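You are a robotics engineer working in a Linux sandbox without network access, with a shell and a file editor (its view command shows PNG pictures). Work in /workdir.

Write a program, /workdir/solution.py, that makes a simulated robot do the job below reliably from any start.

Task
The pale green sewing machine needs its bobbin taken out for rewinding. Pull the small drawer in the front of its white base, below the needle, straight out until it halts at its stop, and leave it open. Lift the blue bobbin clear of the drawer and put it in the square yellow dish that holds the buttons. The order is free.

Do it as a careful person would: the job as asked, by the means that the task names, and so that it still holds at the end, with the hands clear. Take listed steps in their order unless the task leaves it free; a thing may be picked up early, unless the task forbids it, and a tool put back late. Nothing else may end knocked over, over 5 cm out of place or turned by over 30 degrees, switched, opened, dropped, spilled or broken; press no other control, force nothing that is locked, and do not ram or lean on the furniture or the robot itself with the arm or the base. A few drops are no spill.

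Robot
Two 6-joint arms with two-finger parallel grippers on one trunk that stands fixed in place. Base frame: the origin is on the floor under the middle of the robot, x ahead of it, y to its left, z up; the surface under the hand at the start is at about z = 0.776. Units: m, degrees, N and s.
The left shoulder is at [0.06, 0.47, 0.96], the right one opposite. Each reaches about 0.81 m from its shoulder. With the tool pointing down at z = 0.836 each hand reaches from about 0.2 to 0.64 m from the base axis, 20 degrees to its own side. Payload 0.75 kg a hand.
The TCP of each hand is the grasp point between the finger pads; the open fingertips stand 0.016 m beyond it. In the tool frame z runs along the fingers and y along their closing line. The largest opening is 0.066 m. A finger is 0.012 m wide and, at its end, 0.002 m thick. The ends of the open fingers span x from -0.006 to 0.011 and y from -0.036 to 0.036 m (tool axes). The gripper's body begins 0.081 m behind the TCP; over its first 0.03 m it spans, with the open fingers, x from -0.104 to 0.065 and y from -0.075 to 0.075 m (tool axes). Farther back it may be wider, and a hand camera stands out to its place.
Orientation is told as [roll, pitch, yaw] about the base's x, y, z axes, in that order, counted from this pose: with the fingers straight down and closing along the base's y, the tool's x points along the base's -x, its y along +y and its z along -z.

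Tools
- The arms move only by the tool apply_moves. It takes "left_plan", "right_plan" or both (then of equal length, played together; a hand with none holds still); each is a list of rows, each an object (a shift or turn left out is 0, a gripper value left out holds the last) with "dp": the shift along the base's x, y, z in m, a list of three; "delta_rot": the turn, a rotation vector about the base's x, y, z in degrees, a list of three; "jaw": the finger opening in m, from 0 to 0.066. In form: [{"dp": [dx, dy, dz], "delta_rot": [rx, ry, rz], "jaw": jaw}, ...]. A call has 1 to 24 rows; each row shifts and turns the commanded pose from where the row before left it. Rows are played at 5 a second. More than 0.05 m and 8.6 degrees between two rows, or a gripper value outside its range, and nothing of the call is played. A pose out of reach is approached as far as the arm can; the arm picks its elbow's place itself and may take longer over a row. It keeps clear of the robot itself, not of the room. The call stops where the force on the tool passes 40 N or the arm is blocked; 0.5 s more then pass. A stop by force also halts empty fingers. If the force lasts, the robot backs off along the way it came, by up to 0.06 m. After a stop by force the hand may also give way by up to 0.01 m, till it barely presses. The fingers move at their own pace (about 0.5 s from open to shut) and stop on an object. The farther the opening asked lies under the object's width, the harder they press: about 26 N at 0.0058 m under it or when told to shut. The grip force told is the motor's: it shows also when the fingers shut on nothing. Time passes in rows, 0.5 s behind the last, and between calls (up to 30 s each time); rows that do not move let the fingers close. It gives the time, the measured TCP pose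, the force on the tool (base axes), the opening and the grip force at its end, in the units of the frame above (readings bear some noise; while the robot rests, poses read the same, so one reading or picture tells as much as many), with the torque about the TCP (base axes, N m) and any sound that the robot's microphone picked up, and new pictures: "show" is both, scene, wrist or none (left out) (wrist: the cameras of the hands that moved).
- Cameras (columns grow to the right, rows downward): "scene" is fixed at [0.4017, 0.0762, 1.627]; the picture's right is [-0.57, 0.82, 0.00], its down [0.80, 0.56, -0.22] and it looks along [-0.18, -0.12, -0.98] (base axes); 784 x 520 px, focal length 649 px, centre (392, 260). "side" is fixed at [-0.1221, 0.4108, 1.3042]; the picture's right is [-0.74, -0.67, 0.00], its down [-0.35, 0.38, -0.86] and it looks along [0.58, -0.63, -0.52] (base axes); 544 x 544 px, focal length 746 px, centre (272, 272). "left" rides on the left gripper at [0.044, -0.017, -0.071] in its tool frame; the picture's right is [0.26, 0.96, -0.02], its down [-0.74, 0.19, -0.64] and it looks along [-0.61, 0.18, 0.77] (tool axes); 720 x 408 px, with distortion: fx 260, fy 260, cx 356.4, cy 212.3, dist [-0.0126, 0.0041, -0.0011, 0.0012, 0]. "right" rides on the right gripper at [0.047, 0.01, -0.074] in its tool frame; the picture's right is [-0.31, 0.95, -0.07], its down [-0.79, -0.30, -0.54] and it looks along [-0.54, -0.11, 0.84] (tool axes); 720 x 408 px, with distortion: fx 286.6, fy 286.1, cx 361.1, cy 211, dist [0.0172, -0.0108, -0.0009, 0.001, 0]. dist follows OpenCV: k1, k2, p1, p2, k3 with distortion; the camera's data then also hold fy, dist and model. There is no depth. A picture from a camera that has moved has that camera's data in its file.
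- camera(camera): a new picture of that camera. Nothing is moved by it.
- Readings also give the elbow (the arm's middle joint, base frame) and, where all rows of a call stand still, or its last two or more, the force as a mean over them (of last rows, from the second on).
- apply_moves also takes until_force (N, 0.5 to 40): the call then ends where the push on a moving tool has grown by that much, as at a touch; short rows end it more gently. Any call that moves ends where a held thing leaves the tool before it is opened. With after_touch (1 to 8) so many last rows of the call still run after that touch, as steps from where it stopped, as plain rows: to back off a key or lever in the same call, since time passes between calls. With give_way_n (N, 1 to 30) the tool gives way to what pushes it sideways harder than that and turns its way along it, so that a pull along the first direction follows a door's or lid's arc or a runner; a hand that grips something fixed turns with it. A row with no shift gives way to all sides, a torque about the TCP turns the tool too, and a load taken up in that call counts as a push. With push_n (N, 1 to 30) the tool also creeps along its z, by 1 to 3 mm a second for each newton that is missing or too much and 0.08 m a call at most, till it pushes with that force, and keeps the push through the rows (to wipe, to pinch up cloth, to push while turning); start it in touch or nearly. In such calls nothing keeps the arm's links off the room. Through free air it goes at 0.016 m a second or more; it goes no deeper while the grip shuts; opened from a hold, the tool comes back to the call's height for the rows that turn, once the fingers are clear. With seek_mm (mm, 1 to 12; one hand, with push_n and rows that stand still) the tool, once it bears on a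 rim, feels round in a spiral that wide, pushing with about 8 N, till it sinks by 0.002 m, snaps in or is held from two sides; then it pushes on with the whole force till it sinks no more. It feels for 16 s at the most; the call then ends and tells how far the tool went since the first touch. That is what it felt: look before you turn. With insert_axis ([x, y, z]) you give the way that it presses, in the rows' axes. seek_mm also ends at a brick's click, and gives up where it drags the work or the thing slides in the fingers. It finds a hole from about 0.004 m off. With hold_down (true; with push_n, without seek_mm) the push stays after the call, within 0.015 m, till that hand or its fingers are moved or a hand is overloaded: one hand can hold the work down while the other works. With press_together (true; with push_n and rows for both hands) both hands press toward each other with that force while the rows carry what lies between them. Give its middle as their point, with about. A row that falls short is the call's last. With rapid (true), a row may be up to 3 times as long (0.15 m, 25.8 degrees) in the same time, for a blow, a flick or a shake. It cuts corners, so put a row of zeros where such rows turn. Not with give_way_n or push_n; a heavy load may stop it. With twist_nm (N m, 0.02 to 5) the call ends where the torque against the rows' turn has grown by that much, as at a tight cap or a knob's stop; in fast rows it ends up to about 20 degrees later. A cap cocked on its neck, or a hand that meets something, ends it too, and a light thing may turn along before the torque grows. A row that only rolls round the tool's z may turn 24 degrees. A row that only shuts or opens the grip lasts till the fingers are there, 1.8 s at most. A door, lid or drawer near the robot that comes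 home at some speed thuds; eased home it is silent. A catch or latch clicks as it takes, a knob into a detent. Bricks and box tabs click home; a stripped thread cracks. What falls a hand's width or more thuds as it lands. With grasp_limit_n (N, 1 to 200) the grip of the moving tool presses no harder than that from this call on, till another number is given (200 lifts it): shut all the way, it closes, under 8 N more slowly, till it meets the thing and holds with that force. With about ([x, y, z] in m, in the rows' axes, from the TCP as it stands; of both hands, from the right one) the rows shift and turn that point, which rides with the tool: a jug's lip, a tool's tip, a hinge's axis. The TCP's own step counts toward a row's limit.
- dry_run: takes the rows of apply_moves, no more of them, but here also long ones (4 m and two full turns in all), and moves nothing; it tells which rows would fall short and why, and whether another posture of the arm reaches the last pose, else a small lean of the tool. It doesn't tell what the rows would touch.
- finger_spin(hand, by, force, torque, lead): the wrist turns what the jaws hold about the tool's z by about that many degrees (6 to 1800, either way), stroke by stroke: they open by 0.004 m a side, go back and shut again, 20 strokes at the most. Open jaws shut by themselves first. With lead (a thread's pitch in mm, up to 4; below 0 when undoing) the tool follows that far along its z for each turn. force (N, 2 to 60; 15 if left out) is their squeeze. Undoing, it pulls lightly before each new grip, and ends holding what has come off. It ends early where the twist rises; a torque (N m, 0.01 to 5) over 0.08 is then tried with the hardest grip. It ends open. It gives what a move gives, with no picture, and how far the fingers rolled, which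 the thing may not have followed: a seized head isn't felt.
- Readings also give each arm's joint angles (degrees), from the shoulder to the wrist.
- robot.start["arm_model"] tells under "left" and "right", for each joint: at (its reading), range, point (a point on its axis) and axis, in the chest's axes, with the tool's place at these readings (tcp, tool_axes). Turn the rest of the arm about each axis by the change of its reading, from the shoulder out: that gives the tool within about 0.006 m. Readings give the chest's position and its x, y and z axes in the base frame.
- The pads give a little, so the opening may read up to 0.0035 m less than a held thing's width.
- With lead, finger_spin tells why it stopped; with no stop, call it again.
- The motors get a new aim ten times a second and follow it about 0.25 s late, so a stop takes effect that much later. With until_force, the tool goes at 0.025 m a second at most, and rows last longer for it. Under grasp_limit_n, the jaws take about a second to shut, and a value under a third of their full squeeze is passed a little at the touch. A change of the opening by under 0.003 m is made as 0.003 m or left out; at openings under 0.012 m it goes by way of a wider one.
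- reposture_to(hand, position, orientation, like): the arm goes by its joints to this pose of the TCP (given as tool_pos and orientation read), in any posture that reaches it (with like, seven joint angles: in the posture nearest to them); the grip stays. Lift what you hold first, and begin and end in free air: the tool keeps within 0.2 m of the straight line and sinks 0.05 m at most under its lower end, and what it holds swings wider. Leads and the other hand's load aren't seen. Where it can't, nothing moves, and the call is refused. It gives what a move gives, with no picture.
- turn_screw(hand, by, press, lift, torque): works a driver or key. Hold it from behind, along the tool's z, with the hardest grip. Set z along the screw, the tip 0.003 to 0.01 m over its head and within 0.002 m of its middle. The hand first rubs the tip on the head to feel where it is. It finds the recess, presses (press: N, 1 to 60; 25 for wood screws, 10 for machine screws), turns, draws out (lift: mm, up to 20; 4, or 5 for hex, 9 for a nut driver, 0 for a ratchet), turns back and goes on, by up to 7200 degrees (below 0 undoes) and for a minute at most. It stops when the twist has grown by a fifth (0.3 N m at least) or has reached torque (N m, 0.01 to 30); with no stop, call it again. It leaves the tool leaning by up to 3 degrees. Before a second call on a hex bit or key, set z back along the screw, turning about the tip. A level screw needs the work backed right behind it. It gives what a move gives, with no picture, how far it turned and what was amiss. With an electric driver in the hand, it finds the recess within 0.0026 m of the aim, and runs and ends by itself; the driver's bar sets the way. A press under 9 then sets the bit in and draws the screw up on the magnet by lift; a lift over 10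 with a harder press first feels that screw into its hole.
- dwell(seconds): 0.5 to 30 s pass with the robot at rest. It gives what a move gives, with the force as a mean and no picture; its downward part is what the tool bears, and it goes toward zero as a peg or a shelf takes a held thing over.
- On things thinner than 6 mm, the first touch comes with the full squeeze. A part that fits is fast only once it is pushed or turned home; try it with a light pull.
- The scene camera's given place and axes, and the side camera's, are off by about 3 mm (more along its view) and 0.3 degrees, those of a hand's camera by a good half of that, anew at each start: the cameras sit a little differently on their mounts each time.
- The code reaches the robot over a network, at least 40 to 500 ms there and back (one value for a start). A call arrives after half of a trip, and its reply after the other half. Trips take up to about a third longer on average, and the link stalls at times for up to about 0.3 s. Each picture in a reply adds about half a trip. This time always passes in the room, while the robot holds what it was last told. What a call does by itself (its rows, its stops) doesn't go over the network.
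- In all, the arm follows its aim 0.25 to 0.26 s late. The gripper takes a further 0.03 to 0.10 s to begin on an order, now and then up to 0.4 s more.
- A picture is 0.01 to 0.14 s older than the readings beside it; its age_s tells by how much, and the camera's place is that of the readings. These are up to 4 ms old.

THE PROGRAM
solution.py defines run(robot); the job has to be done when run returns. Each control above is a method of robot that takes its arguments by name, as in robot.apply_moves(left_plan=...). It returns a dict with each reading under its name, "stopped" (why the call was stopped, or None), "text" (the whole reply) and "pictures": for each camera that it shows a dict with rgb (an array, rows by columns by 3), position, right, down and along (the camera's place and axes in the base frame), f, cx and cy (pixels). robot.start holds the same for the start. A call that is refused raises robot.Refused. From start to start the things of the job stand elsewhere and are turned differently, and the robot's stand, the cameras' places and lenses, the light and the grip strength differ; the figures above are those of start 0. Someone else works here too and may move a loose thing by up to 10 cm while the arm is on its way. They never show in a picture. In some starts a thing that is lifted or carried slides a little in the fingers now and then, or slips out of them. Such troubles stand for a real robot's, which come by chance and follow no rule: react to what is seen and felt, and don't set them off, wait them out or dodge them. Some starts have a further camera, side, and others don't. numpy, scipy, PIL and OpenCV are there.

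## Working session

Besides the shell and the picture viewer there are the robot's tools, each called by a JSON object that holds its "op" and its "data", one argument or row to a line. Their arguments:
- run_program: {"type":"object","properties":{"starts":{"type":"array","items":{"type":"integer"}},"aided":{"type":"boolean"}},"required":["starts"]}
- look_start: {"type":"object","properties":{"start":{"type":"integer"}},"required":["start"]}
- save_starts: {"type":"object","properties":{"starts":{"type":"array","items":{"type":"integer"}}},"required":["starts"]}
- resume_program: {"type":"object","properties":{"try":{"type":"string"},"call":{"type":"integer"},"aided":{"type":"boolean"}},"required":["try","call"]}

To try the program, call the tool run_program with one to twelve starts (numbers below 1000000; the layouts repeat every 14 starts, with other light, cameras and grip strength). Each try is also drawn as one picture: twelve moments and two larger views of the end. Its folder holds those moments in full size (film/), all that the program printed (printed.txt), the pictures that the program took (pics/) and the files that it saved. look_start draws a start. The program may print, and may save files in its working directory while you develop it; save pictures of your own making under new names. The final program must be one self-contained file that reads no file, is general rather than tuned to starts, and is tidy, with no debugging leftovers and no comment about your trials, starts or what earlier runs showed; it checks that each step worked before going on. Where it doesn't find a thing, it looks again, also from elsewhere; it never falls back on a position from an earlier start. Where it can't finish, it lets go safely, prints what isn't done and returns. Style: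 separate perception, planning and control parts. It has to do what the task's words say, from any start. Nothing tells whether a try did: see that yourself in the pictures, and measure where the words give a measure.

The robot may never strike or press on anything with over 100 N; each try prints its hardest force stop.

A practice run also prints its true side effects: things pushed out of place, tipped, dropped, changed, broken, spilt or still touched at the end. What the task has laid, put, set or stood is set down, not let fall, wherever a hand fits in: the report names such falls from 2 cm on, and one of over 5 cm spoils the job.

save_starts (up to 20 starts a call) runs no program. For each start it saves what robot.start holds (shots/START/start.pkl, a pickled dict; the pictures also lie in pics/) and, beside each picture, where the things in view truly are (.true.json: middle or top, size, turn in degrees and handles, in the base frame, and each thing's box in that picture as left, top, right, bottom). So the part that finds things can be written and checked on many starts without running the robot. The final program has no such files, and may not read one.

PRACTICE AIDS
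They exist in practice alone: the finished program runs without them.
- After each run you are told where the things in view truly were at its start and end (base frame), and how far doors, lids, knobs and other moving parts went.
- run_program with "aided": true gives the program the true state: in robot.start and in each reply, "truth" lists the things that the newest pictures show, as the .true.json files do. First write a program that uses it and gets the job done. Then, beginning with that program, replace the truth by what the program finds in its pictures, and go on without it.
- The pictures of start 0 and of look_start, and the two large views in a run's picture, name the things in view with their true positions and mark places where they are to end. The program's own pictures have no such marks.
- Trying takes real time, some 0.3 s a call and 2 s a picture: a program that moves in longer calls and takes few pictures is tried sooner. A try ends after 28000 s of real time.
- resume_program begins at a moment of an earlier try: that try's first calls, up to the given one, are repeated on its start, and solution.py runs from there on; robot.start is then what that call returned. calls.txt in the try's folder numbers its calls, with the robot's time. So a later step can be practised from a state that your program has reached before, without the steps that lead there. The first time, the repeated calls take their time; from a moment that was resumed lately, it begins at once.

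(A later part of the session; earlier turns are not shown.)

View /workdir/dev/a.png

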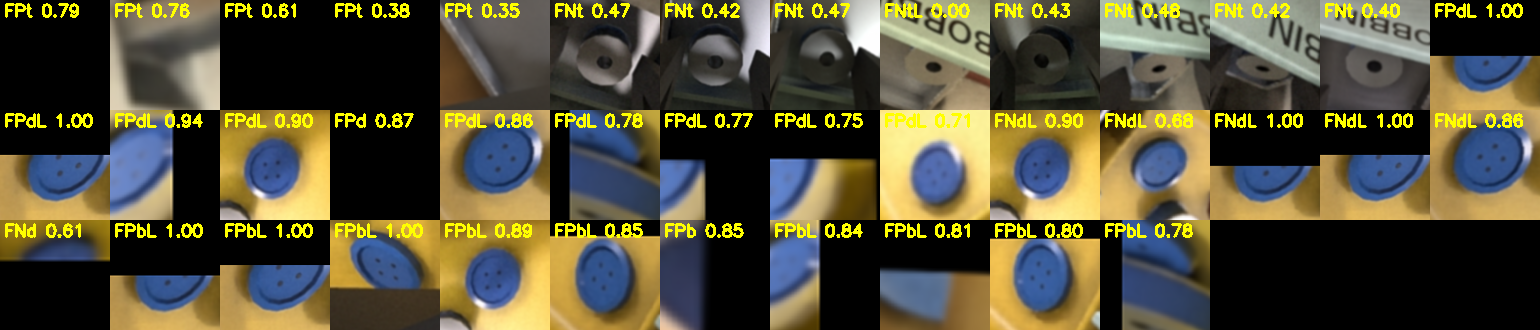

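```bash
cd /workdir && wc -l dev/src/*.py && cat dev/src/00_head.py dev/src/10_view.py
```

```text
  196 dev/src/00_head.py
  224 dev/src/10_view.py
  188 dev/src/20_machine.py
  119 dev/src/30_dish.py
  145 dev/src/40_bobbin.py
  152 dev/src/50_kin.py
  192 dev/src/60_plan.py
  192 dev/src/70_arm.py
  220 dev/src/80_job.py
 1628 total
"""Opens the sewing machine's bobbin drawer and puts the blue bobbin into the button dish.

Parts: geometry and shapes, perception, planning, control, and the job itself.
Lengths are in metres and angles in radians. Unless named otherwise, places are in the
machine frame: its origin lies on the table under the middle of the drawer's opening,
x runs into the machine, y to the left and z up.
"""
import itertools
from dataclasses import dataclass

import cv2
import numpy as np
from scipy.spatial.transform import Rotation

MM = 1e-3
DEG = np.pi / 180
UP = np.array([0.0, 0.0, 1.0])
OUTWARD = np.array([-1.0, 0.0, 0.0])
POINTING_DOWN = np.diag([-1.0, 1.0, -1.0])


class Trouble(Exception):
    """A step did not work out."""


class Stopped(Trouble):
    """The robot broke off a move."""


# --------------------------------------------------------------------------------------
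# Geometry and shapes
# --------------------------------------------------------------------------------------

def mm(*values):
    return np.array(values, float) * MM


def unit(v):
    return v / np.maximum(np.linalg.norm(v, axis=-1, keepdims=True), 1e-12)


def turn(vector):
    """Rotation matrix of a rotation vector."""
    return cv2.Rodrigues(np.asarray(vector, float))[0]


def turn_vector(matrix):
    return Rotation.from_matrix(matrix).as_rotvec()


def pose(position, rotation=None):
    result = np.eye(4)
    result[:3, 3] = position
    if rotation is not None:
        result[:3, :3] = rotation
    return result


def inverse(frame):
    return pose(-frame[:3, :3].T @ frame[:3, 3], frame[:3, :3].T)


def apply(frame, points):
    return np.asarray(points) @ frame[:3, :3].T + frame[:3, 3]


def shifted(frame, offset):
    return pose(frame[:3, 3] + offset, frame[:3, :3])


def nudged(frame, step):
    """The frame shifted by step[:3] and turned about its own origin by step[3:6]."""
    return pose(frame[:3, 3] + step[:3], turn(step[3:6]) @ frame[:3, :3])


def difference(to, start):
    """The step that nudges start into to."""
    return np.r_[to[:3, 3] - start[:3, 3], turn_vector(to[:3, :3] @ start[:3, :3].T)]


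def grid(*axes):
    return np.stack(np.meshgrid(*axes, indexing="ij"), -1).reshape(-1, len(axes))


def circle(count):
    angles = np.arange(count) * 2 * np.pi / count
    return np.c_[np.cos(angles), np.sin(angles), np.zeros(count)]


def box_distance(points, box):
    """Signed distance of points from a box given by its low and high corner."""
    beyond = np.maximum(box[0] - points, points - box[1])
    return np.linalg.norm(np.maximum(beyond, 0), axis=-1) + np.minimum(beyond.max(-1), 0)


def walls(outside, inside):
    """The four walls of an open box."""
    boxes = []
    for axis, end in itertools.product((0, 1), repeat=2):
        boxes.append(outside.copy())
        boxes[-1][1 - end, axis] = inside[end, axis]
    return boxes


def hidden(eye, points, boxes):
    """Whether one of the boxes stands between the eye and each point."""
    ray = eye - points
    ray = np.where(np.abs(ray) < 1e-9, 1e-9, ray)
    blocked = np.zeros(ray.shape[:-1], bool)
    for low, high in boxes:
        a, b = (low - points) / ray, (high - points) / ray
        enter, leave = np.minimum(a, b).max(-1), np.maximum(a, b).min(-1)
        blocked |= (enter < leave) & (leave > 0) & (enter < 1)
    return blocked


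TABLE_HEIGHT = 0.776
WORK_AREA = mm((-280, -640), (240, 480))
BASE = mm((0, -334.5, 0), (190, 85.3, 59.5))
COLUMN = mm((40, -332, 59), (162, -220, 245))
BEAM = mm((58, -332, 165), (142, 40, 258))
HEAD = mm((58, -35, 130), (138, 40, 258))
FITTINGS = [
    mm((38, -90, 175), (60, -60, 205)),       # tension knob
    mm((76, -12, 59), (122, 14, 132)),        # needle and presser foot
    mm((98, 12, 118), (124, 82, 132)),        # presser lever
    mm((20, -312, 80), (42, -228, 118)),      # start button and power switch
    mm((58, -362, 168), (144, -330, 252)),    # hand wheel
    mm((68, -290, 255), (142, 20, 305)),      # winder, spool ring and thread guide
]
MACHINE = [BASE, COLUMN, BEAM, HEAD]
BASE_ROUNDING = 2.0 * MM
MOUTH = mm((0, -31, 10), (0, 31, 46.9))

DRAWER_TRAVEL = 55 * MM
PLATE = mm((-4.3, -29.2, 10.3), (-1.1, 29.2, 44.5))
PLATE_ROUNDING = 0.8 * MM
HANDLE = mm((-26.4, -22.4, 21.7), (-4.3, 22.4, 26.6))
HANDLE_BEND = 10 * MM
TRAY = mm((-1.1, -27.2, 13), (65.5, 27.2, 22.7))
TRAY_INSIDE = mm((1.5, -24.7, 15.2), (63, 24.7, 22.7))
DRAWER_SPACE = mm((-80, -30, 10), (0, 30, 45))

BOBBIN_RADIUS = 9.6 * MM
BOBBIN_HEIGHT = 11.6 * MM
BUTTON_HEIGHT = 4 * MM
DISH_SIDE = 111 * MM
DISH_HEIGHT = 20 * MM
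DISH_FLOOR = 3.5 * MM
DISH_WALL = 5 * MM

JAW_OPEN = 66 * MM
CAGE_PLAY = 2.5 * MM
TIP = mm(3.7, 0, 15.6)
PAD = mm(3.4, 0, 10.1)
TRUNK = mm((-300, -650, 0), (205, 650, 900))  # in the robot's base frame


def hand_hulls(jaw):
    """Corner points of the convex pieces of both fingers, in the tool frame."""
    def piece(side, *backs):
        return finger_points(side, jaw, *grid(mm(*backs), [0, 1], [0, 1]).T)
    return [hull for side in (-1, 1) for hull in
            (piece(side, 0, 62), np.vstack([finger_knuckle(side, jaw), piece(side, 62, 72)]))]


def drawn(box, extension):
    """A part of the drawer when that is pulled out by extension."""
    return box - [extension, 0, 0]


def finger_points(side, jaw, back, across, outward):
    """Points of one wedge-shaped finger in the tool frame.

    back is the distance from its end; across (0 to 1) runs over its width toward the
    camera, and outward (0 to 1) from its gripping face to its back.
    """
    back, across, outward = np.broadcast_arrays(back, across, outward)
    far, near = -1.14 * MM - 0.353 * back, 8.59 * MM + 0.205 * back
    inner, outer = -0.11 * MM + 0.096 * back, 2.15 * MM + 0.427 * back
    return np.stack([far + across * (near - far),
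                     side * (jaw / 2 + inner + outward * (outer - inner)), TIP[2] - back], -1)


def finger_knuckle(side, jaw):
    """Points on the round bulge at a finger's root, in the tool frame."""
    ring = circle(12)[:, [0, 2, 1]] * 10 * MM + mm(21, 0, -43)
    return np.vstack([ring + [0, side * (jaw / 2 + y), 0] for y in mm(4, 30)])


HAND_BLOCKS = [
    mm((-26, -66, -84), (28, 66, -50)),       # finger carriages
    mm((-36, -75, -111), (36, 75, -78)),      # rail
    mm((-114, -27, -150), (-20, 27, -81)),    # bracket on the far side
    mm((-38, -38, -225), (38, 38, -105)),     # wrist
]


# --------------------------------------------------------------------------------------
# Perception: pictures and edge fitting
# --------------------------------------------------------------------------------------

def log_ratio(rgb, a, b):
    return np.log((rgb[..., a] + 10) / (rgb[..., b] + 10))


def lightness(rgb):
    return np.log(rgb.mean(-1) + 10)


def darkness(rgb):
    return -0.5 * np.log(np.minimum(rgb.max(-1), 130) + 25)


def warmth(rgb):
    return log_ratio(rgb, 0, 2)


def greyness(rgb):
    return -np.maximum(warmth(rgb), 0)


def paleness(rgb):
    return 0.5 * lightness(rgb) + greyness(rgb)


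def greenness(rgb):
    return 2.5 * np.maximum(log_ratio(rgb, 1, 0), -0.25) + 0.15 * lightness(rgb)


def yellowness(rgb):
    red, green, blue = np.moveaxis(rgb, -1, 0)
    return (2 * np.minimum(red, green) - red - blue) / (0.5 * red + 40)


def blueness(rgb):
    return np.log((rgb[..., 2] + 10) / (np.maximum(rgb[..., 0], 0.8 * rgb[..., 1]) + 10))


def ramp(value, low, high):
    return np.clip((value - low) / (high - low), 0, 1)


def surest(findings):
    return max(filter(None, findings), key=lambda finding: finding.certainty, default=None)


def camera_pose(picture):
    """The camera's given pose in the robot's base frame."""
    axes = np.array([picture["right"], picture["down"], picture["along"]], float).T
    return pose(picture["position"], Rotation.from_matrix(axes).as_matrix())


class View:
    """An undistorted picture with the pose of its camera."""

    def __init__(self, picture, frame):
        self.frame = frame
        self.focal = np.array([picture["f"], picture.get("fy") or picture["f"]], float)
        self.centre = np.array([picture["cx"], picture["cy"]], float) - 0.5
        rgb = np.asarray(picture["rgb"], np.float32)
        self.free = np.ones(rgb.shape[:2], np.float32)
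        if picture.get("dist") is not None:
            matrix = np.diag([*self.focal, 1.0])
            matrix[:2, 2] = self.centre
            dist = np.asarray(picture["dist"], float)
            rgb, self.free = (cv2.undistort(image, matrix, dist) for image in (rgb, self.free))
        self.rgb = cv2.GaussianBlur(rgb, (0, 0), 0.7)

    @property
    def eye(self):
        return self.frame[:3, 3]

    def project(self, points, frame=None):
        frame = self.frame if frame is None else frame
        local = (points - frame[:3, 3]) @ frame[:3, :3]
        return self.centre + self.focal * local[..., :2] / np.maximum(local[..., 2:], 1e-4)

    def on_level(self, pixels, height):
        """Where the pixels' rays meet a level plane."""
        flat = (np.asarray(pixels, float) - self.centre) / self.focal
        ray = np.concatenate([flat, np.ones_like(flat[..., :1])], -1) @ self.frame[:3, :3].T
        return self.eye + ray * (height - self.eye[2]) / np.minimum(ray[..., 2:], -1e-3)

    @staticmethod
    def lookup(image, pixels):
        """The image's values at these pixels, zero outside it."""
        flat = np.clip(pixels.reshape(-1, 2), -9, 9000).astype(np.float32)
        padded = np.zeros((len(flat) // 1024 + 1, 1024, 2), np.float32)
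        padded.reshape(-1, 2)[:len(flat)] = flat
        values = cv2.remap(image, padded, None, cv2.INTER_LINEAR)
        values = values.reshape(-1, *image.shape[2:])[:len(flat)]
        return values.reshape(pixels.shape[:-1] + image.shape[2:])

    def shows(self, pixels):
        return self.lookup(self.free, pixels) > 0.99

    def colours(self, points):
        """The colours at these points, and whether the picture shows them."""
        pixels = self.project(points)
        return self.lookup(self.rgb, pixels), self.shows(pixels)

    def mask_out(self, points, frame=None):
        """Leaves the convex shape spanned by the points out of all further work."""
        pixels = np.clip(self.project(points, frame), -3000, 3000)
        hull = cv2.convexHull(pixels.round().astype(np.int32))
        cv2.fillConvexPoly(self.free, hull, 0)
        cv2.polylines(self.free, [hull], True, 0, 5)


@dataclass
class Edge:
    """Points on an outline; channel falls across it in the direction of outward."""
    points: np.ndarray
    along: np.ndarray
    outward: np.ndarray
    channel: object
    part: str = ""

    def __post_init__(self):
        self.points, self.along, self.outward = np.broadcast_arrays(
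            self.points, self.along, self.outward)

    def only(self, kept):
        return Edge(self.points[kept], self.along[kept], self.outward[kept], self.channel, self.part)


class Outline:
    """Edges gathered into arrays, to be matched with a view."""

    def __init__(self, edges):
        self.points, self.along, self.outward = (
            np.vstack([getattr(e, name) for e in edges]) for name in ("points", "along", "outward"))
        counts = [len(e.points) for e in edges]
        self.channels = list(dict.fromkeys(e.channel for e in edges))
        self.channel = np.repeat([self.channels.index(e.channel) for e in edges], counts)
        self.part = np.repeat([e.part for e in edges], counts)

    def normals(self, view, frame=None):
        """Unit vectors in the picture that cross the edges outward."""
        pixels = view.project(self.points, frame)
        along = unit(view.project(self.points + 1e-4 * self.along, frame) - pixels)
        normals = along[:, ::-1] * [-1, 1]
        outward = view.project(self.points + 1e-4 * self.outward, frame) - pixels
        return normals * np.sign((normals * outward).sum(1, keepdims=True))

    def values(self, colours):
        """Each edge point's own channel, for colours indexed by edge point first."""
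        result = np.zeros(colours.shape[:-1], np.float32)
        for index, channel in enumerate(self.channels):
            result[self.channel == index] = channel(colours[self.channel == index])
        return result

    def match(self, view, pixels, normals, reach):
        """Seeks each edge point within reach pixels; gives places, which found, which shown."""
        offsets = np.arange(-reach - 4, reach + 4.01, 0.5)
        line = pixels[:, None] + offsets[:, None] * normals[:, None]
        along = (normals[:, ::-1] * [-1, 1])[:, None]
        profile = np.mean([view.lookup(view.rgb, line + k * along) for k in (-1.5, 0, 1.5)], 0)
        shown = view.shows(line)
        usable = shown[:, 2:-14] & shown[:, 14:-2] & shown[:, 8:-8]
        value = self.values(profile)
        fall = (value[:, 5:-11] - value[:, 11:-5]) * usable
        nearness = 1 - 0.5 * (offsets[8:-8] / reach) ** 2
        peak = np.pad((fall[:, 1:-1] >= fall[:, :-2]) & (fall[:, 1:-1] >= fall[:, 2:]),
                      ((0, 0), (1, 1)))
        best = (np.minimum(fall, 0.3) * nearness * peak).argmax(1)
        rows = np.arange(len(pixels))
        found = (fall[rows, best] > 0.07) & peak[rows, best]
        local = profile[rows[:, None], best[:, None] + np.arange(2, 15)]
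        contrast = local[:, 10] - local[:, 2]
        slope = np.einsum("nkc,nc->nk", local[:, 2:] - local[:, :-2], contrast)
        weight = np.maximum(slope - 0.5 * slope[:, 2:-2].max(1, keepdims=True), 0) + 1e-9
        fine = (weight * np.arange(-5, 6)).sum(1) / weight.sum(1) * 0.5
        places = pixels + (offsets[8:-8][best] + fine)[:, None] * normals
        return places, found, usable[:, usable.shape[1] // 2]

    def fit(self, view, pixels_of, start, spread, reaches, frame=None, tolerance=1.2):
        """Fits the parameters of pixels_of, expected within spread of zero, to the view.

        Gives the parameters, which points then lie on an edge, and which are shown.
        """
        normals = self.normals(view, frame)
        x = np.asarray(start, float) / spread
        for reach in reaches:
            pixels = pixels_of(x * spread)
            places, found, shown = self.match(view, pixels, normals, reach)
            slopes = np.stack([((pixels_of((x + 1e-3 * axis) * spread) - pixels) * normals).sum(1)
                               for axis in np.eye(len(x))], 1) * 1e3
            for _ in range(5):
                miss = ((places - pixels_of(x * spread)) * normals).sum(1)
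                weight = found / (1 + (miss / (0.3 * reach)) ** 2) ** 2 * min(1, 3 / reach)
                x = x + np.linalg.solve(slopes.T @ (slopes * weight[:, None]) + np.eye(len(x)),
                                        slopes.T @ (weight * miss) - x)
        return x * spread, found & shown & (np.abs(miss) < tolerance), shown

    def support(self, view, pixels, normals, gap):
        """How well each of many placings (points by placings by 2) agrees with the view."""
        inner, outer = pixels - gap * normals[:, None], pixels + gap * normals[:, None]
        fall = self.values(view.lookup(view.rgb, inner)) - self.values(view.lookup(view.rgb, outer))
        return np.where(view.shows(inner) & view.shows(outer), ramp(fall, 0.03, 0.25), 0.3)


def calibrate_mount(picture, mount, jaw):
    """Corrects a hand camera's pose in the tool frame by the outline of the open fingers."""
    edges = []
    back = np.arange(4, 38, 1.5) * MM
    for side in (-1, 1):
        middle = finger_points(side, jaw, 20 * MM, 0.6, 0.3)
        for points in (finger_points(side, jaw, back, 1, 1), finger_points(side, jaw, back, 0, 0),
                       finger_points(side, jaw, 0, np.linspace(0.2, 0.8, 10), 0)):
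            along = unit(points[-1] - points[0])
            outward = points[0] - middle
            edges.append(Edge(points, along, unit(outward - along * (outward @ along)), darkness))
    outline, view = Outline(edges), View(picture, mount)
    spread = np.r_[mm(1.8, 1.8, 1.8), np.full(3, 0.17 * DEG)] * 2
    step, on_edge, shown = outline.fit(
        view, lambda x: view.project(outline.points, nudged(mount, x)), np.zeros(6), spread,
        (22, 14, 8, 4, 2.5, 2.5))
    return nudged(mount, step), on_edge.sum() / max(shown.sum(), 1)
```

```bash
cd /workdir && cat dev/src/20_machine.py
```

```text
# --------------------------------------------------------------------------------------
# Perception: the machine and its drawer
# --------------------------------------------------------------------------------------

def line_edge(eye, a, b, outward, channel, part, rounding=0.0, pitch=0.014):
    """A straight edge sampled about evenly as seen from the eye; a rounded one by its axis."""
    along = unit(b - a)
    dense = np.linspace(a, b, 400)
    seen_length = np.cumsum(np.linalg.norm(np.diff(unit(dense - eye), axis=0), axis=1))
    count = max(int(seen_length[-1] / pitch), 1)
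    points = dense[np.searchsorted(seen_length, (np.arange(count) + 0.5) / count * seen_length[-1])]
    across = unit(np.cross(along, a - eye))
    across = across * np.sign(across @ outward)
    return Edge(points + rounding * across, along, across, channel, part)


def box_silhouette(eye, box, rounding, channel, part, pitch):
    core = box + np.array([[rounding], [-rounding]])
    edges = []
    for axis, i, j in ((0, 1, 2), (1, 2, 0), (2, 0, 1)):
        for end_i, end_j in itertools.product((0, 1), repeat=2):
            a, outward = core[0].copy(), np.zeros(3)
            a[i], a[j] = core[end_i, i], core[end_j, j]
            outward[i], outward[j] = 2 * end_i - 1, 2 * end_j - 1
            facing = (eye - a) * outward > rounding
            if facing[i] != facing[j]:
                b = a.copy()
                b[axis] = core[1, axis]
                edges.append(line_edge(eye, a, b, outward, channel, part, rounding, pitch))
    return edges


def handle_silhouette(eye, box):
    """Both sides of the bent wire that fills the box."""
    radius = (box[1, 2] - box[0, 2]) / 2
    corner = np.array([box[0, 0] + radius, box[1, 1] - radius, box[:, 2].mean()])
    bend = corner + HANDLE_BEND * (circle(16)[4:9] + [1, -1, 0])
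    half = np.vstack([np.linspace([box[1, 0], *corner[1:]], bend[0], 8)[2:-1], bend,
                      np.linspace(bend[-1], corner * [1, 0, 1], 7)[1:-1]])
    wire = np.vstack([half, half[::-1] * [1, -1, 1]])
    along = unit(np.gradient(wire, axis=0))
    across = unit(np.cross(along, wire - eye))
    return [Edge(wire + side * radius * across, along, side * across, paleness, "handle")
            for side in (-1, 1)]


def unhidden(eye, edges, boxes, margin, against_table=False):
    """The edges without the points behind a box, and if asked also those in front of one."""
    boxes = [box + np.array([[-margin], [margin]]) for box in boxes]
    depth = 3.0 if against_table else 1.0
    return [edge.only(~hidden(eye, eye + depth * (edge.points - eye), boxes)) for edge in edges]


def machine_outline(eye, extension, pitch=0.014):
    """The edges of the base and of the drawer that can be seen from the eye."""
    plate, handle, tray = (drawn(box, extension) for box in (PLATE, HANDLE, TRAY))
    margin = 0.012 * np.linalg.norm(eye)
    edges = unhidden(eye, box_silhouette(eye, BASE, BASE_ROUNDING, paleness, "base", pitch * 1.5),
                     [COLUMN, BEAM, HEAD, *FITTINGS, plate, handle, tray], margin)
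    edges += unhidden(eye, box_silhouette(eye, plate, PLATE_ROUNDING, greenness, "plate", pitch),
                      [handle, BASE + [[2 * margin], [0]], HEAD], margin)
    if -eye[0] > 0.3 * eye[2]:
        lintel = line_edge(eye, MOUTH[1] * [1, -0.9, 1], MOUTH[1] * [1, 0.9, 1], -UP, lightness,
                           "base", pitch=pitch)
        edges += unhidden(eye, [lintel], [plate], 0.8 * margin)
    if np.linalg.norm(eye) < 0.3:
        rims = [line_edge(eye, np.array([tray[0, 0], y, tray[1, 2]]),
                          np.array([tray[1, 0], y, tray[1, 2]]), np.array([0, y, 0]), greyness,
                          "tray", pitch=pitch) for y in tray[:, 1]]
        edges += unhidden(eye, rims + handle_silhouette(eye, handle), [BASE, plate], margin,
                          against_table=True)
    return Outline(edges)


class MachineSearch:
    """Scores placings of the pale machine on the wooden table in one view."""

    def __init__(self, view):
        def filled(box, *counts):
            return grid(*(np.linspace(low + 12 * MM, high - 12 * MM, count)
                          for low, high, count in zip(*box, counts)))
        self.view = view
        self.white = grid(mm(10, 28), np.arange(-320, 81, 26) * MM, mm(55))
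        self.green = np.vstack([filled(COLUMN, 2, 2, 4), filled(BEAM, 2, 7, 2)])
        self.rest = np.vstack([filled(BASE, 3, 7, 2), grid(mm(-25), mm(-15, -5, 5, 15), mm(24))])
        self.table = np.vstack([grid(mm(-18, -50), np.arange(-350, 111, 20) * MM, [0]),
                                grid(np.arange(0, 191, 20) * MM, mm(-354, 104, 130), [0]),
                                grid(mm(215), np.arange(-350, 111, 40) * MM, [0])])
        coloured = np.maximum(ramp(warmth(view.rgb), 0.3, 0.42), ramp(warmth(view.rgb), -0.25, -0.4))
        pale = (1 - coloured) * ramp(view.rgb.mean(-1), 70, 120)
        green = np.clip(log_ratio(view.rgb, 1, 0), -0.2, 0.2)
        self.maps = cv2.GaussianBlur(
            (np.dstack([pale, coloured, pale * green]) * view.free[..., None]).astype(np.float32),
            (0, 0), 2)

    def score(self, frames):
        def read(points):
            placed = points @ frames[:, :3, :3].transpose(0, 2, 1) + frames[:, None, :3, 3]
            return self.view.lookup(self.maps, self.view.project(placed)).sum(1).T
        eye = apply(inverse(frames[len(frames) // 2]), self.view.eye)
        white, green = read(self.white), read(self.green)
        body = white + green + read(self.rest)
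        table = read(self.table[~hidden(eye, self.table, MACHINE)])
        tint = green[2] / (green[0] + 1) - white[2] / (white[0] + 1)
        return (body[0] - 3 * body[1] + table[1] - 2 * table[0]
                + 2 * ramp(tint, 0, 0.08) * np.minimum(white[0], green[0]))


def locate_machine(views):
    """The machine's frame from views whose poses are in the base frame, or None."""
    searches = [MachineSearch(view) for view in views]

    def frame_of(x):
        return pose(x[:3], turn(UP * x[3]))

    def best_near(centre, offsets):
        candidates = centre + offsets
        frames = np.tile(np.eye(4), (len(candidates), 1, 1))
        frames[:, :3, 3] = candidates[:, :3]
        frames[:, :3, :3] = Rotation.from_rotvec(candidates[:, 3:] * UP).as_matrix()
        score = sum(search.score(frames) for search in searches)
        return score.max(), candidates[score.argmax()]

    def fit_edges(view, guess):
        outline = machine_outline(apply(inverse(frame_of(guess)), view.eye), 0.0, pitch=0.005)
        step, on_edge, _ = outline.fit(
            view, lambda x: view.project(apply(frame_of(guess + x), outline.points)), np.zeros(4),
            np.r_[mm(20, 20, 6), 4 * DEG], (24, 18, 13, 9, 6, 4, 3, 3),
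            inverse(frame_of(guess)) @ view.frame)
        return guess + step, on_edge.sum()

    steps = mm(-50, -25, 0, 25, 50)
    coarse = grid(steps, steps, [0], np.arange(-32, 33, 8) * DEG)
    fine = grid(np.arange(-18, 19, 6) * MM, np.arange(-30, 31, 6) * MM, [0],
                np.arange(-6, 7, 2) * DEG)
    cells = grid(np.arange(0.3, 0.7, 0.125), np.arange(-0.625, 0.88, 0.125), [TABLE_HEIGHT], [0])
    rough = sorted((best_near(cell, coarse) for cell in cells), key=lambda r: -r[0])[:4]
    score, guess = max((best_near(x, fine) for _, x in rough), key=lambda r: r[0])
    fits, counts = zip(*(fit_edges(view, guess) for view in views))
    if score < 50 or max(counts) < 25:
        return None
    return frame_of(np.average(fits, 0, np.square(counts)))


def register(view, extensions, spread):
    """Fits a hand camera's pose and the drawer's extension to the machine in the view.

    spread holds how far the camera's place, its turn and the nearest of the extensions may
    be off. Corrects the view's pose and gives the extension, or None if the drawer isn't seen.
    """
    spreads = np.repeat(spread, (3, 3, 1))
    expected = view.frame
    radius = 2.2 * view.focal[0] * np.hypot(spread[1], spread[0] / np.linalg.norm(view.eye))
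    shifts = grid(*[np.arange(-(radius // 4), radius // 4 + 1) * 4] * 2)

    def rough_steps(extension):
        outline = machine_outline(expected[:3, 3], extension)
        pixels, normals = view.project(outline.points, expected), outline.normals(view, expected)
        score = np.where(outline.part == "plate", 2, 1) @ outline.support(
            view, pixels[:, None] + shifts, normals, 4)
        for _ in range(3):
            shift = shifts[score.argmax()]
            score[np.linalg.norm(shifts - shift, axis=1) < 14] = 0
            yield np.r_[0, 0, 0, expected[:3, :3] @ [shift[1], -shift[0], 0] / view.focal[0], 0]

    def fit(extension, step):
        for reaches in ((16, 11, 7, 5), (4, 2.5, 2.5)):
            camera = nudged(expected, step)
            outline = machine_outline(camera[:3, 3], extension + step[6])
            sliding = outline.part != "base"
            points = outline.points - np.outer(sliding, OUTWARD * step[6])
            step, on_edge, shown = outline.fit(
                view, lambda x: view.project(points + np.outer(sliding, OUTWARD * x[6]),
                                             nudged(expected, x)),
                step, spreads / 2, reaches, camera)
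        share = min(on_edge.sum() / max(shown.sum(), 60),
                    on_edge[sliding].sum() / max(shown[sliding].sum(), 40))
        return share * on_edge.sum(), share, step, extension + step[6]

    _, share, step, extension = max((fit(e, step) for e in extensions for step in rough_steps(e)),
                                    key=lambda result: result[0])
    view.quality = share
    if share < 0.55:
        return None
    view.frame = nudged(expected, step)
    return extension
```

```bash
cd /workdir && cat dev/src/30_dish.py dev/src/40_bobbin.py
```

```text
# --------------------------------------------------------------------------------------
# Perception: the dish
# --------------------------------------------------------------------------------------

@dataclass
class Dish:
    frame: np.ndarray
    side: float
    certainty: float = 0.0
    free_spot: np.ndarray = None

    @property
    def middle(self):
        return self.frame[:3, 3]

    def walls(self):
        """Its four walls as boxes in its own frame."""
        outside = np.array([[-self.side / 2] * 2 + [0], [self.side / 2] * 2 + [DISH_HEIGHT]])
        return walls(outside, outside + [[DISH_WALL], [-DISH_WALL]])

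    def holds(self, points):
        return np.abs(apply(inverse(self.frame), points)[..., :2]).max(-1) < self.side / 2


def spot_dish(view):
    """The placing of the dish on the table that best explains the yellow in the view."""
    cell = 4 * MM
    xs, ys = (np.arange(low, high, cell) for low, high in WORK_AREA.T)
    places = grid(xs, ys, [0]).reshape(len(xs), len(ys), 3)

    def from_above(points):
        colours, shown = view.colours(points)
        shown[shown] = ~hidden(view.eye, points[shown], MACHINE + [DRAWER_SPACE])
        yellow = np.maximum(yellowness(colours), 0) * ramp(warmth(colours), 0.3, 0.5)
        return np.float32(np.dstack([yellow, shown]))

    def at(offset, image):
        shift = np.array([[1, 0, -offset[1] / cell], [0, 1, -offset[0] / cell]])
        return cv2.warpAffine(image, shift, image.shape[1::-1])

    def evidence(image, outward):
        """For a wall at each place: its support, whether it shows, its yellow and the square."""
        inner, outer = at(outward * -6 * MM, image), at(outward * 6 * MM, image)
        yellow, shown = inner[..., :1], inner[..., 1:] + outer[..., 1:] > 1.9
        edge = ramp(yellow - outer[..., :1], 0.04, 0.16) * ramp(yellow, 0.08, 0.18)
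        return np.dstack([edge - 0.35, shown, yellow, yellow ** 2]) * shown

    def best_placing(yaw, side, evidences):
        support, shown, yellow, square = np.moveaxis(sum(
            at(side * (outward / 2 + share * np.cross(UP, outward)), image)
            for outward, image in evidences for share in np.linspace(-0.4, 0.4, 8)) / 8, -1, 0)
        uneven = np.sqrt(np.maximum(square * shown / (yellow ** 2 + 1e-6) - 1, 0))
        score = support * ramp(uneven, 0.7, 0.15)
        return Dish(pose(places.reshape(-1, 3)[score.argmax()], turn(UP * yaw)), side, score.max())

    foot, rim = from_above(places), from_above(places + UP * DISH_HEIGHT)
    spots = []
    for yaw in np.arange(0, 90, 9) * DEG:
        evidences = [(outward, np.where((view.eye - places) @ outward[:, None] > 0,
                                        evidence(foot, outward), evidence(rim, outward)))
                     for outward in circle(4) @ turn(UP * yaw).T]
        spots += [best_placing(yaw, DISH_SIDE * scale, evidences) for scale in (0.92, 1, 1.08)]
    return surest(spots)


def fit_dish(view, dish, known):
    """Fits the dish's place, turn and size to its outline, or gives None if that doesn't fit."""
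    edges = []
    shares = np.linspace(-0.42, 0.42, 25)
    for outward in circle(4) @ dish.frame[:3, :3].T:
        along = np.cross(UP, outward)
        foot = dish.middle + dish.side * (outward / 2 + np.outer(shares, along))
        height = 0 if outward @ (view.eye - foot[0]) > 0 else DISH_HEIGHT
        edges.append(Edge(foot + UP * height, along, outward, yellowness))
    outline = Outline(edges)
    side, doubt = (known.side, 0.012) if known else (DISH_SIDE, 0.04)
    local = apply(inverse(dish.frame), outline.points) * [side / dish.side, side / dish.side, 1]
    zoom = max(0.8 * MM * view.focal[0] / np.linalg.norm(view.eye - dish.middle), 1)

    def frame_of(x):
        return nudged(dish.frame, np.r_[x[:3], UP * x[3]])

    x, on_edge, shown = outline.fit(
        view, lambda x: view.project(apply(frame_of(x), local * (1 + x[4]))),
        np.r_[0, 0, 0, 0, dish.side / side - 1], np.r_[mm(8, 8, 1), 6 * DEG, doubt / 4],
        zoom * np.array([14, 10, 7, 5, 4]), tolerance=2.5 * zoom)
    shown &= ~hidden(view.eye, outline.points, MACHINE + [DRAWER_SPACE])
    each_way = (on_edge & shown).reshape(2, 2, -1).sum((0, 2))
    view.dbg = each_way.sum(), shown.sum(), each_way.min(), frame_of(x)[:3, 3]
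    if each_way.min() < 4 or each_way.sum() < max(0.7 * shown.sum(), 25):
        return None
    return Dish(frame_of(x), side * (1 + x[4]), on_edge.mean())


def find_dish(view, known=None):
    """The yellow dish with things in it, with a free place on its floor, or None.

    An earlier finding, if known, tells its size.
    """
    rough = spot_dish(view)
    dish = fit_dish(view, rough, known) if rough.certainty > 0.55 else None
    if dish is None:
        return None
    steps = np.arange(-38, 39) * MM
    local = grid(steps, steps, [DISH_FLOOR]).reshape(len(steps), -1, 3)
    colours, shown = view.colours(apply(dish.frame, local + UP * BUTTON_HEIGHT / 2))
    if shown.mean() < 0.3:
        return None
    yellow = yellowness(colours)
    taken = shown & (yellow < 0.4 * np.percentile(yellow[shown], 70))
    if not 0.02 < taken[shown].mean() < 0.6:
        return None
    room = np.minimum(cv2.distanceTransform(np.uint8(~taken), cv2.DIST_L2, 5) * MM, 18 * MM)
    off_middle = np.linalg.norm(local[..., :2], axis=-1)
    merit = np.where(off_middle < 30 * MM, room - 0.4 * off_middle, -1)
    dish.free_spot = apply(dish.frame, local.reshape(-1, 3)[merit.argmax()])
    return dish


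# --------------------------------------------------------------------------------------
# Perception: the scene as a whole, and the bobbin in it
# --------------------------------------------------------------------------------------

@dataclass
class Scene:
    """What is known of the workplace; frame is the machine's in the robot's base frame."""
    frame: np.ndarray
    extension: float = 0.0
    dish: Dish = None

    def in_tray(self, points):
        low, high = drawn(TRAY, self.extension)[:, :2]
        return ((points[..., :2] > low) & (points[..., :2] < np.minimum(high, [0, 1]))).all(-1)

    def in_dish(self, points):
        return self.dish.holds(points) if self.dish else np.zeros(points.shape[:-1], bool)

    def floor(self, points):
        """The height of what a thing at these places rests on."""
        on_base = box_distance(points[..., :2], BASE[:, :2]) < 0
        return np.select([self.in_tray(points), on_base, self.in_dish(points)],
                         [TRAY_INSIDE[0, 2], BASE[1, 2], DISH_FLOOR], 0.0)

    def drawer(self):
        """The boxes that make up the drawer's front and walls."""
        return [drawn(box, self.extension) for box in [PLATE] + walls(TRAY, TRAY_INSIDE)]

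    def screens(self):
        """The boxes that block a view."""
        return MACHINE + self.drawer()

    def wall_distance(self, points):
        """How far the points are from the drawer's walls."""
        return np.min([box_distance(points, box) for box in self.drawer()], 0)

    def relief(self, points):
        """The height of whatever stands at these places."""
        solids = [(points, box) for box in [BASE, drawn(HANDLE, self.extension)] + self.drawer()]
        if self.dish:
            local = apply(inverse(self.dish.frame), points)
            solids += [(local, box) for box in self.dish.walls()]
        return np.max([self.floor(points)] + [
            box[1, 2] * (box_distance(places[..., :2], box[:, :2]) < 0) for places, box in solids], 0)


@dataclass
class Bobbin:
    middle: np.ndarray
    axis: np.ndarray
    certainty: float = 0.0

    @property
    def upright(self):
        return self.axis[2] > 0.5


def masked_mean(values, mask):
    """Means over the last axis, which fade where the mask leaves less than half of it."""
    return (values * mask).mean(-1) / np.maximum(mask.mean(-1), 0.5)


def bobbin_likeness(view, scene, middles, axes, needs_thread):
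    """How much each placing looks like a bobbin: a bored grey flange beside blue thread."""
    sight = unit(view.eye - middles)
    facing = (sight * axes).sum(1)
    axes = axes * np.where(facing < 0, -1, 1)[:, None]
    sideways = unit(np.cross(axes, sight))
    frames = np.stack([np.cross(sideways, axes), sideways, axes], 1)
    pixels_per_metre = view.focal[0] / np.linalg.norm(view.eye - middles, axis=1)

    def read(local):
        points = middles[:, None] + local @ frames
        colours, shown = view.colours(points)
        return colours, shown & ~hidden(view.eye, points, scene.screens())

    face = UP * BOBBIN_HEIGHT / 2
    bore, bore_shown = read(circle(5) * 1.3 * MM + face)
    collar, collar_shown = read(circle(8) * 4.2 * MM + face)
    flange, flange_shown = read(circle(12) * 7.8 * MM + face)
    ring = circle(16)[[-3, -2, -1, 0, 1, 2, 3]] * 9.2 * MM
    thread, thread_shown = read(np.vstack([ring + face * share for share in (-0.6, 0, 0.5)]))
    beside, beside_shown = read(np.vstack([circle(12) * 13 * MM + face * 1.5, ring * 1.3 - face * 1.7,
                                           circle(4)[[1, 3]] * 13 * MM]))

    depth = lightness(collar) - lightness(bore).mean(1, keepdims=True)
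    depth = np.where(collar_shown, depth, 2).min(1) * bore_shown.all(1) * (collar_shown.mean(1) > 0.6)
    grey = masked_mean(ramp(np.abs(warmth(flange)), 0.5, 0.3), flange_shown)
    blue = masked_mean(ramp(blueness(thread), 0.15, 0.5), thread_shown)
    stray = masked_mean(ramp(blueness(beside), 0.25, 0.5), beside_shown)
    face_weight = ramp(np.abs(facing) * pixels_per_metre * 2 * BOBBIN_RADIUS, 3, 14)
    thread_width = np.sqrt(1 - facing ** 2 + 1e-9) * pixels_per_metre * BOBBIN_HEIGHT
    thread_weight = 1.0 if needs_thread else 0.6 * ramp(thread_width, 4, 12)
    bored = grey * (0.15 + 0.85 * np.tanh(np.maximum(depth, 0) / 0.3))
    return (1 - face_weight * (1 - bored)) * (1 - thread_weight * (1 - blue)) - 1.5 * stray


def centred_on_bore(view, bobbin):
    """The standing bobbin, moved to the middle of the dark spot on its flange."""
    offsets = grid(*[np.arange(-4.5, 4.6, 0.5) * MM] * 2, [BOBBIN_HEIGHT / 2])
    radius = np.linalg.norm(offsets[:, :2], axis=1)
    offsets, collar = offsets[radius < 4.6 * MM], radius[radius < 4.6 * MM] > 3.8 * MM
    middle = bobbin.middle
    for _ in range(3):
        light = lightness(view.colours(middle + offsets)[0])
        weight = np.maximum(0.6 * np.median(light[collar]) + 0.4 * light.min() - light, 1e-9)
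        middle = middle + np.average(offsets, 0, weight) * [1, 1, 0]
    return Bobbin(middle, UP, bobbin.certainty)


def find_bobbin_near(view, scene, place, radius, needs_thread=True, leeway=2 * MM):
    """The likeliest bobbin, standing or lying, within the radius of a place, or None."""
    def best(centre, offsets, axes):
        middles = np.repeat(centre * [1, 1, 0] + grid(offsets, offsets, [0]), len(axes), 0)
        axes = np.tile(axes, (len(offsets) ** 2, 1))
        middles[:, 2] = scene.floor(middles) + np.where(axes[:, 2], BOBBIN_HEIGHT / 2, BOBBIN_RADIUS)
        likeness = bobbin_likeness(view, scene, middles, axes, needs_thread or not axes[0, 2])
        cramped = np.where(axes[:, 2], BOBBIN_RADIUS, BOBBIN_HEIGHT / 2) - scene.wall_distance(middles)
        likeness -= ramp(cramped, leeway, leeway + 3 * MM)
        return Bobbin(middles[likeness.argmax()], axes[likeness.argmax()], likeness.max())

    fine = np.arange(-1.5, 1.6, 0.25) * MM
    standing = best(place, np.arange(-radius, radius, 1.2 * MM), UP[None])
    standing = centred_on_bore(view, best(standing.middle, fine, UP[None]))
    lying = best(place, np.arange(-radius, radius, 2.5 * MM), circle(16)[:8])
    lying = best(lying.middle, fine[::2], [turn(UP * a * DEG) @ lying.axis for a in range(-15, 16, 5)])
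    found = standing if standing.certainty > 0.85 * lying.certainty else lying
    return found if found.certainty > 0.35 else None


def search_bobbin(view, scene):
    """The likeliest bobbin at any blue patch of its size in the view, or None."""
    blue = np.uint8((blueness(view.rgb) > 0.35) & (view.free > 0.99))
    _, _, stats, centres = cv2.connectedComponentsWithStats(blue)
    found = []
    for area, centre in zip(stats[1:, cv2.CC_STAT_AREA], centres[1:]):
        for floor in (0.0, TRAY_INSIDE[0, 2], BASE[1, 2]):
            place = view.on_level(centre, floor + BOBBIN_HEIGHT / 2)
            size = np.sqrt(area) * np.linalg.norm(view.eye - place) / view.focal[0]
            if (box_distance(place[:2], WORK_AREA) < 0 and abs(scene.floor(place) - floor) < 5 * MM
                    and 4 * MM < size < 24 * MM):
                found.append(find_bobbin_near(view, scene, place, 14 * MM))
    return surest(found)
```

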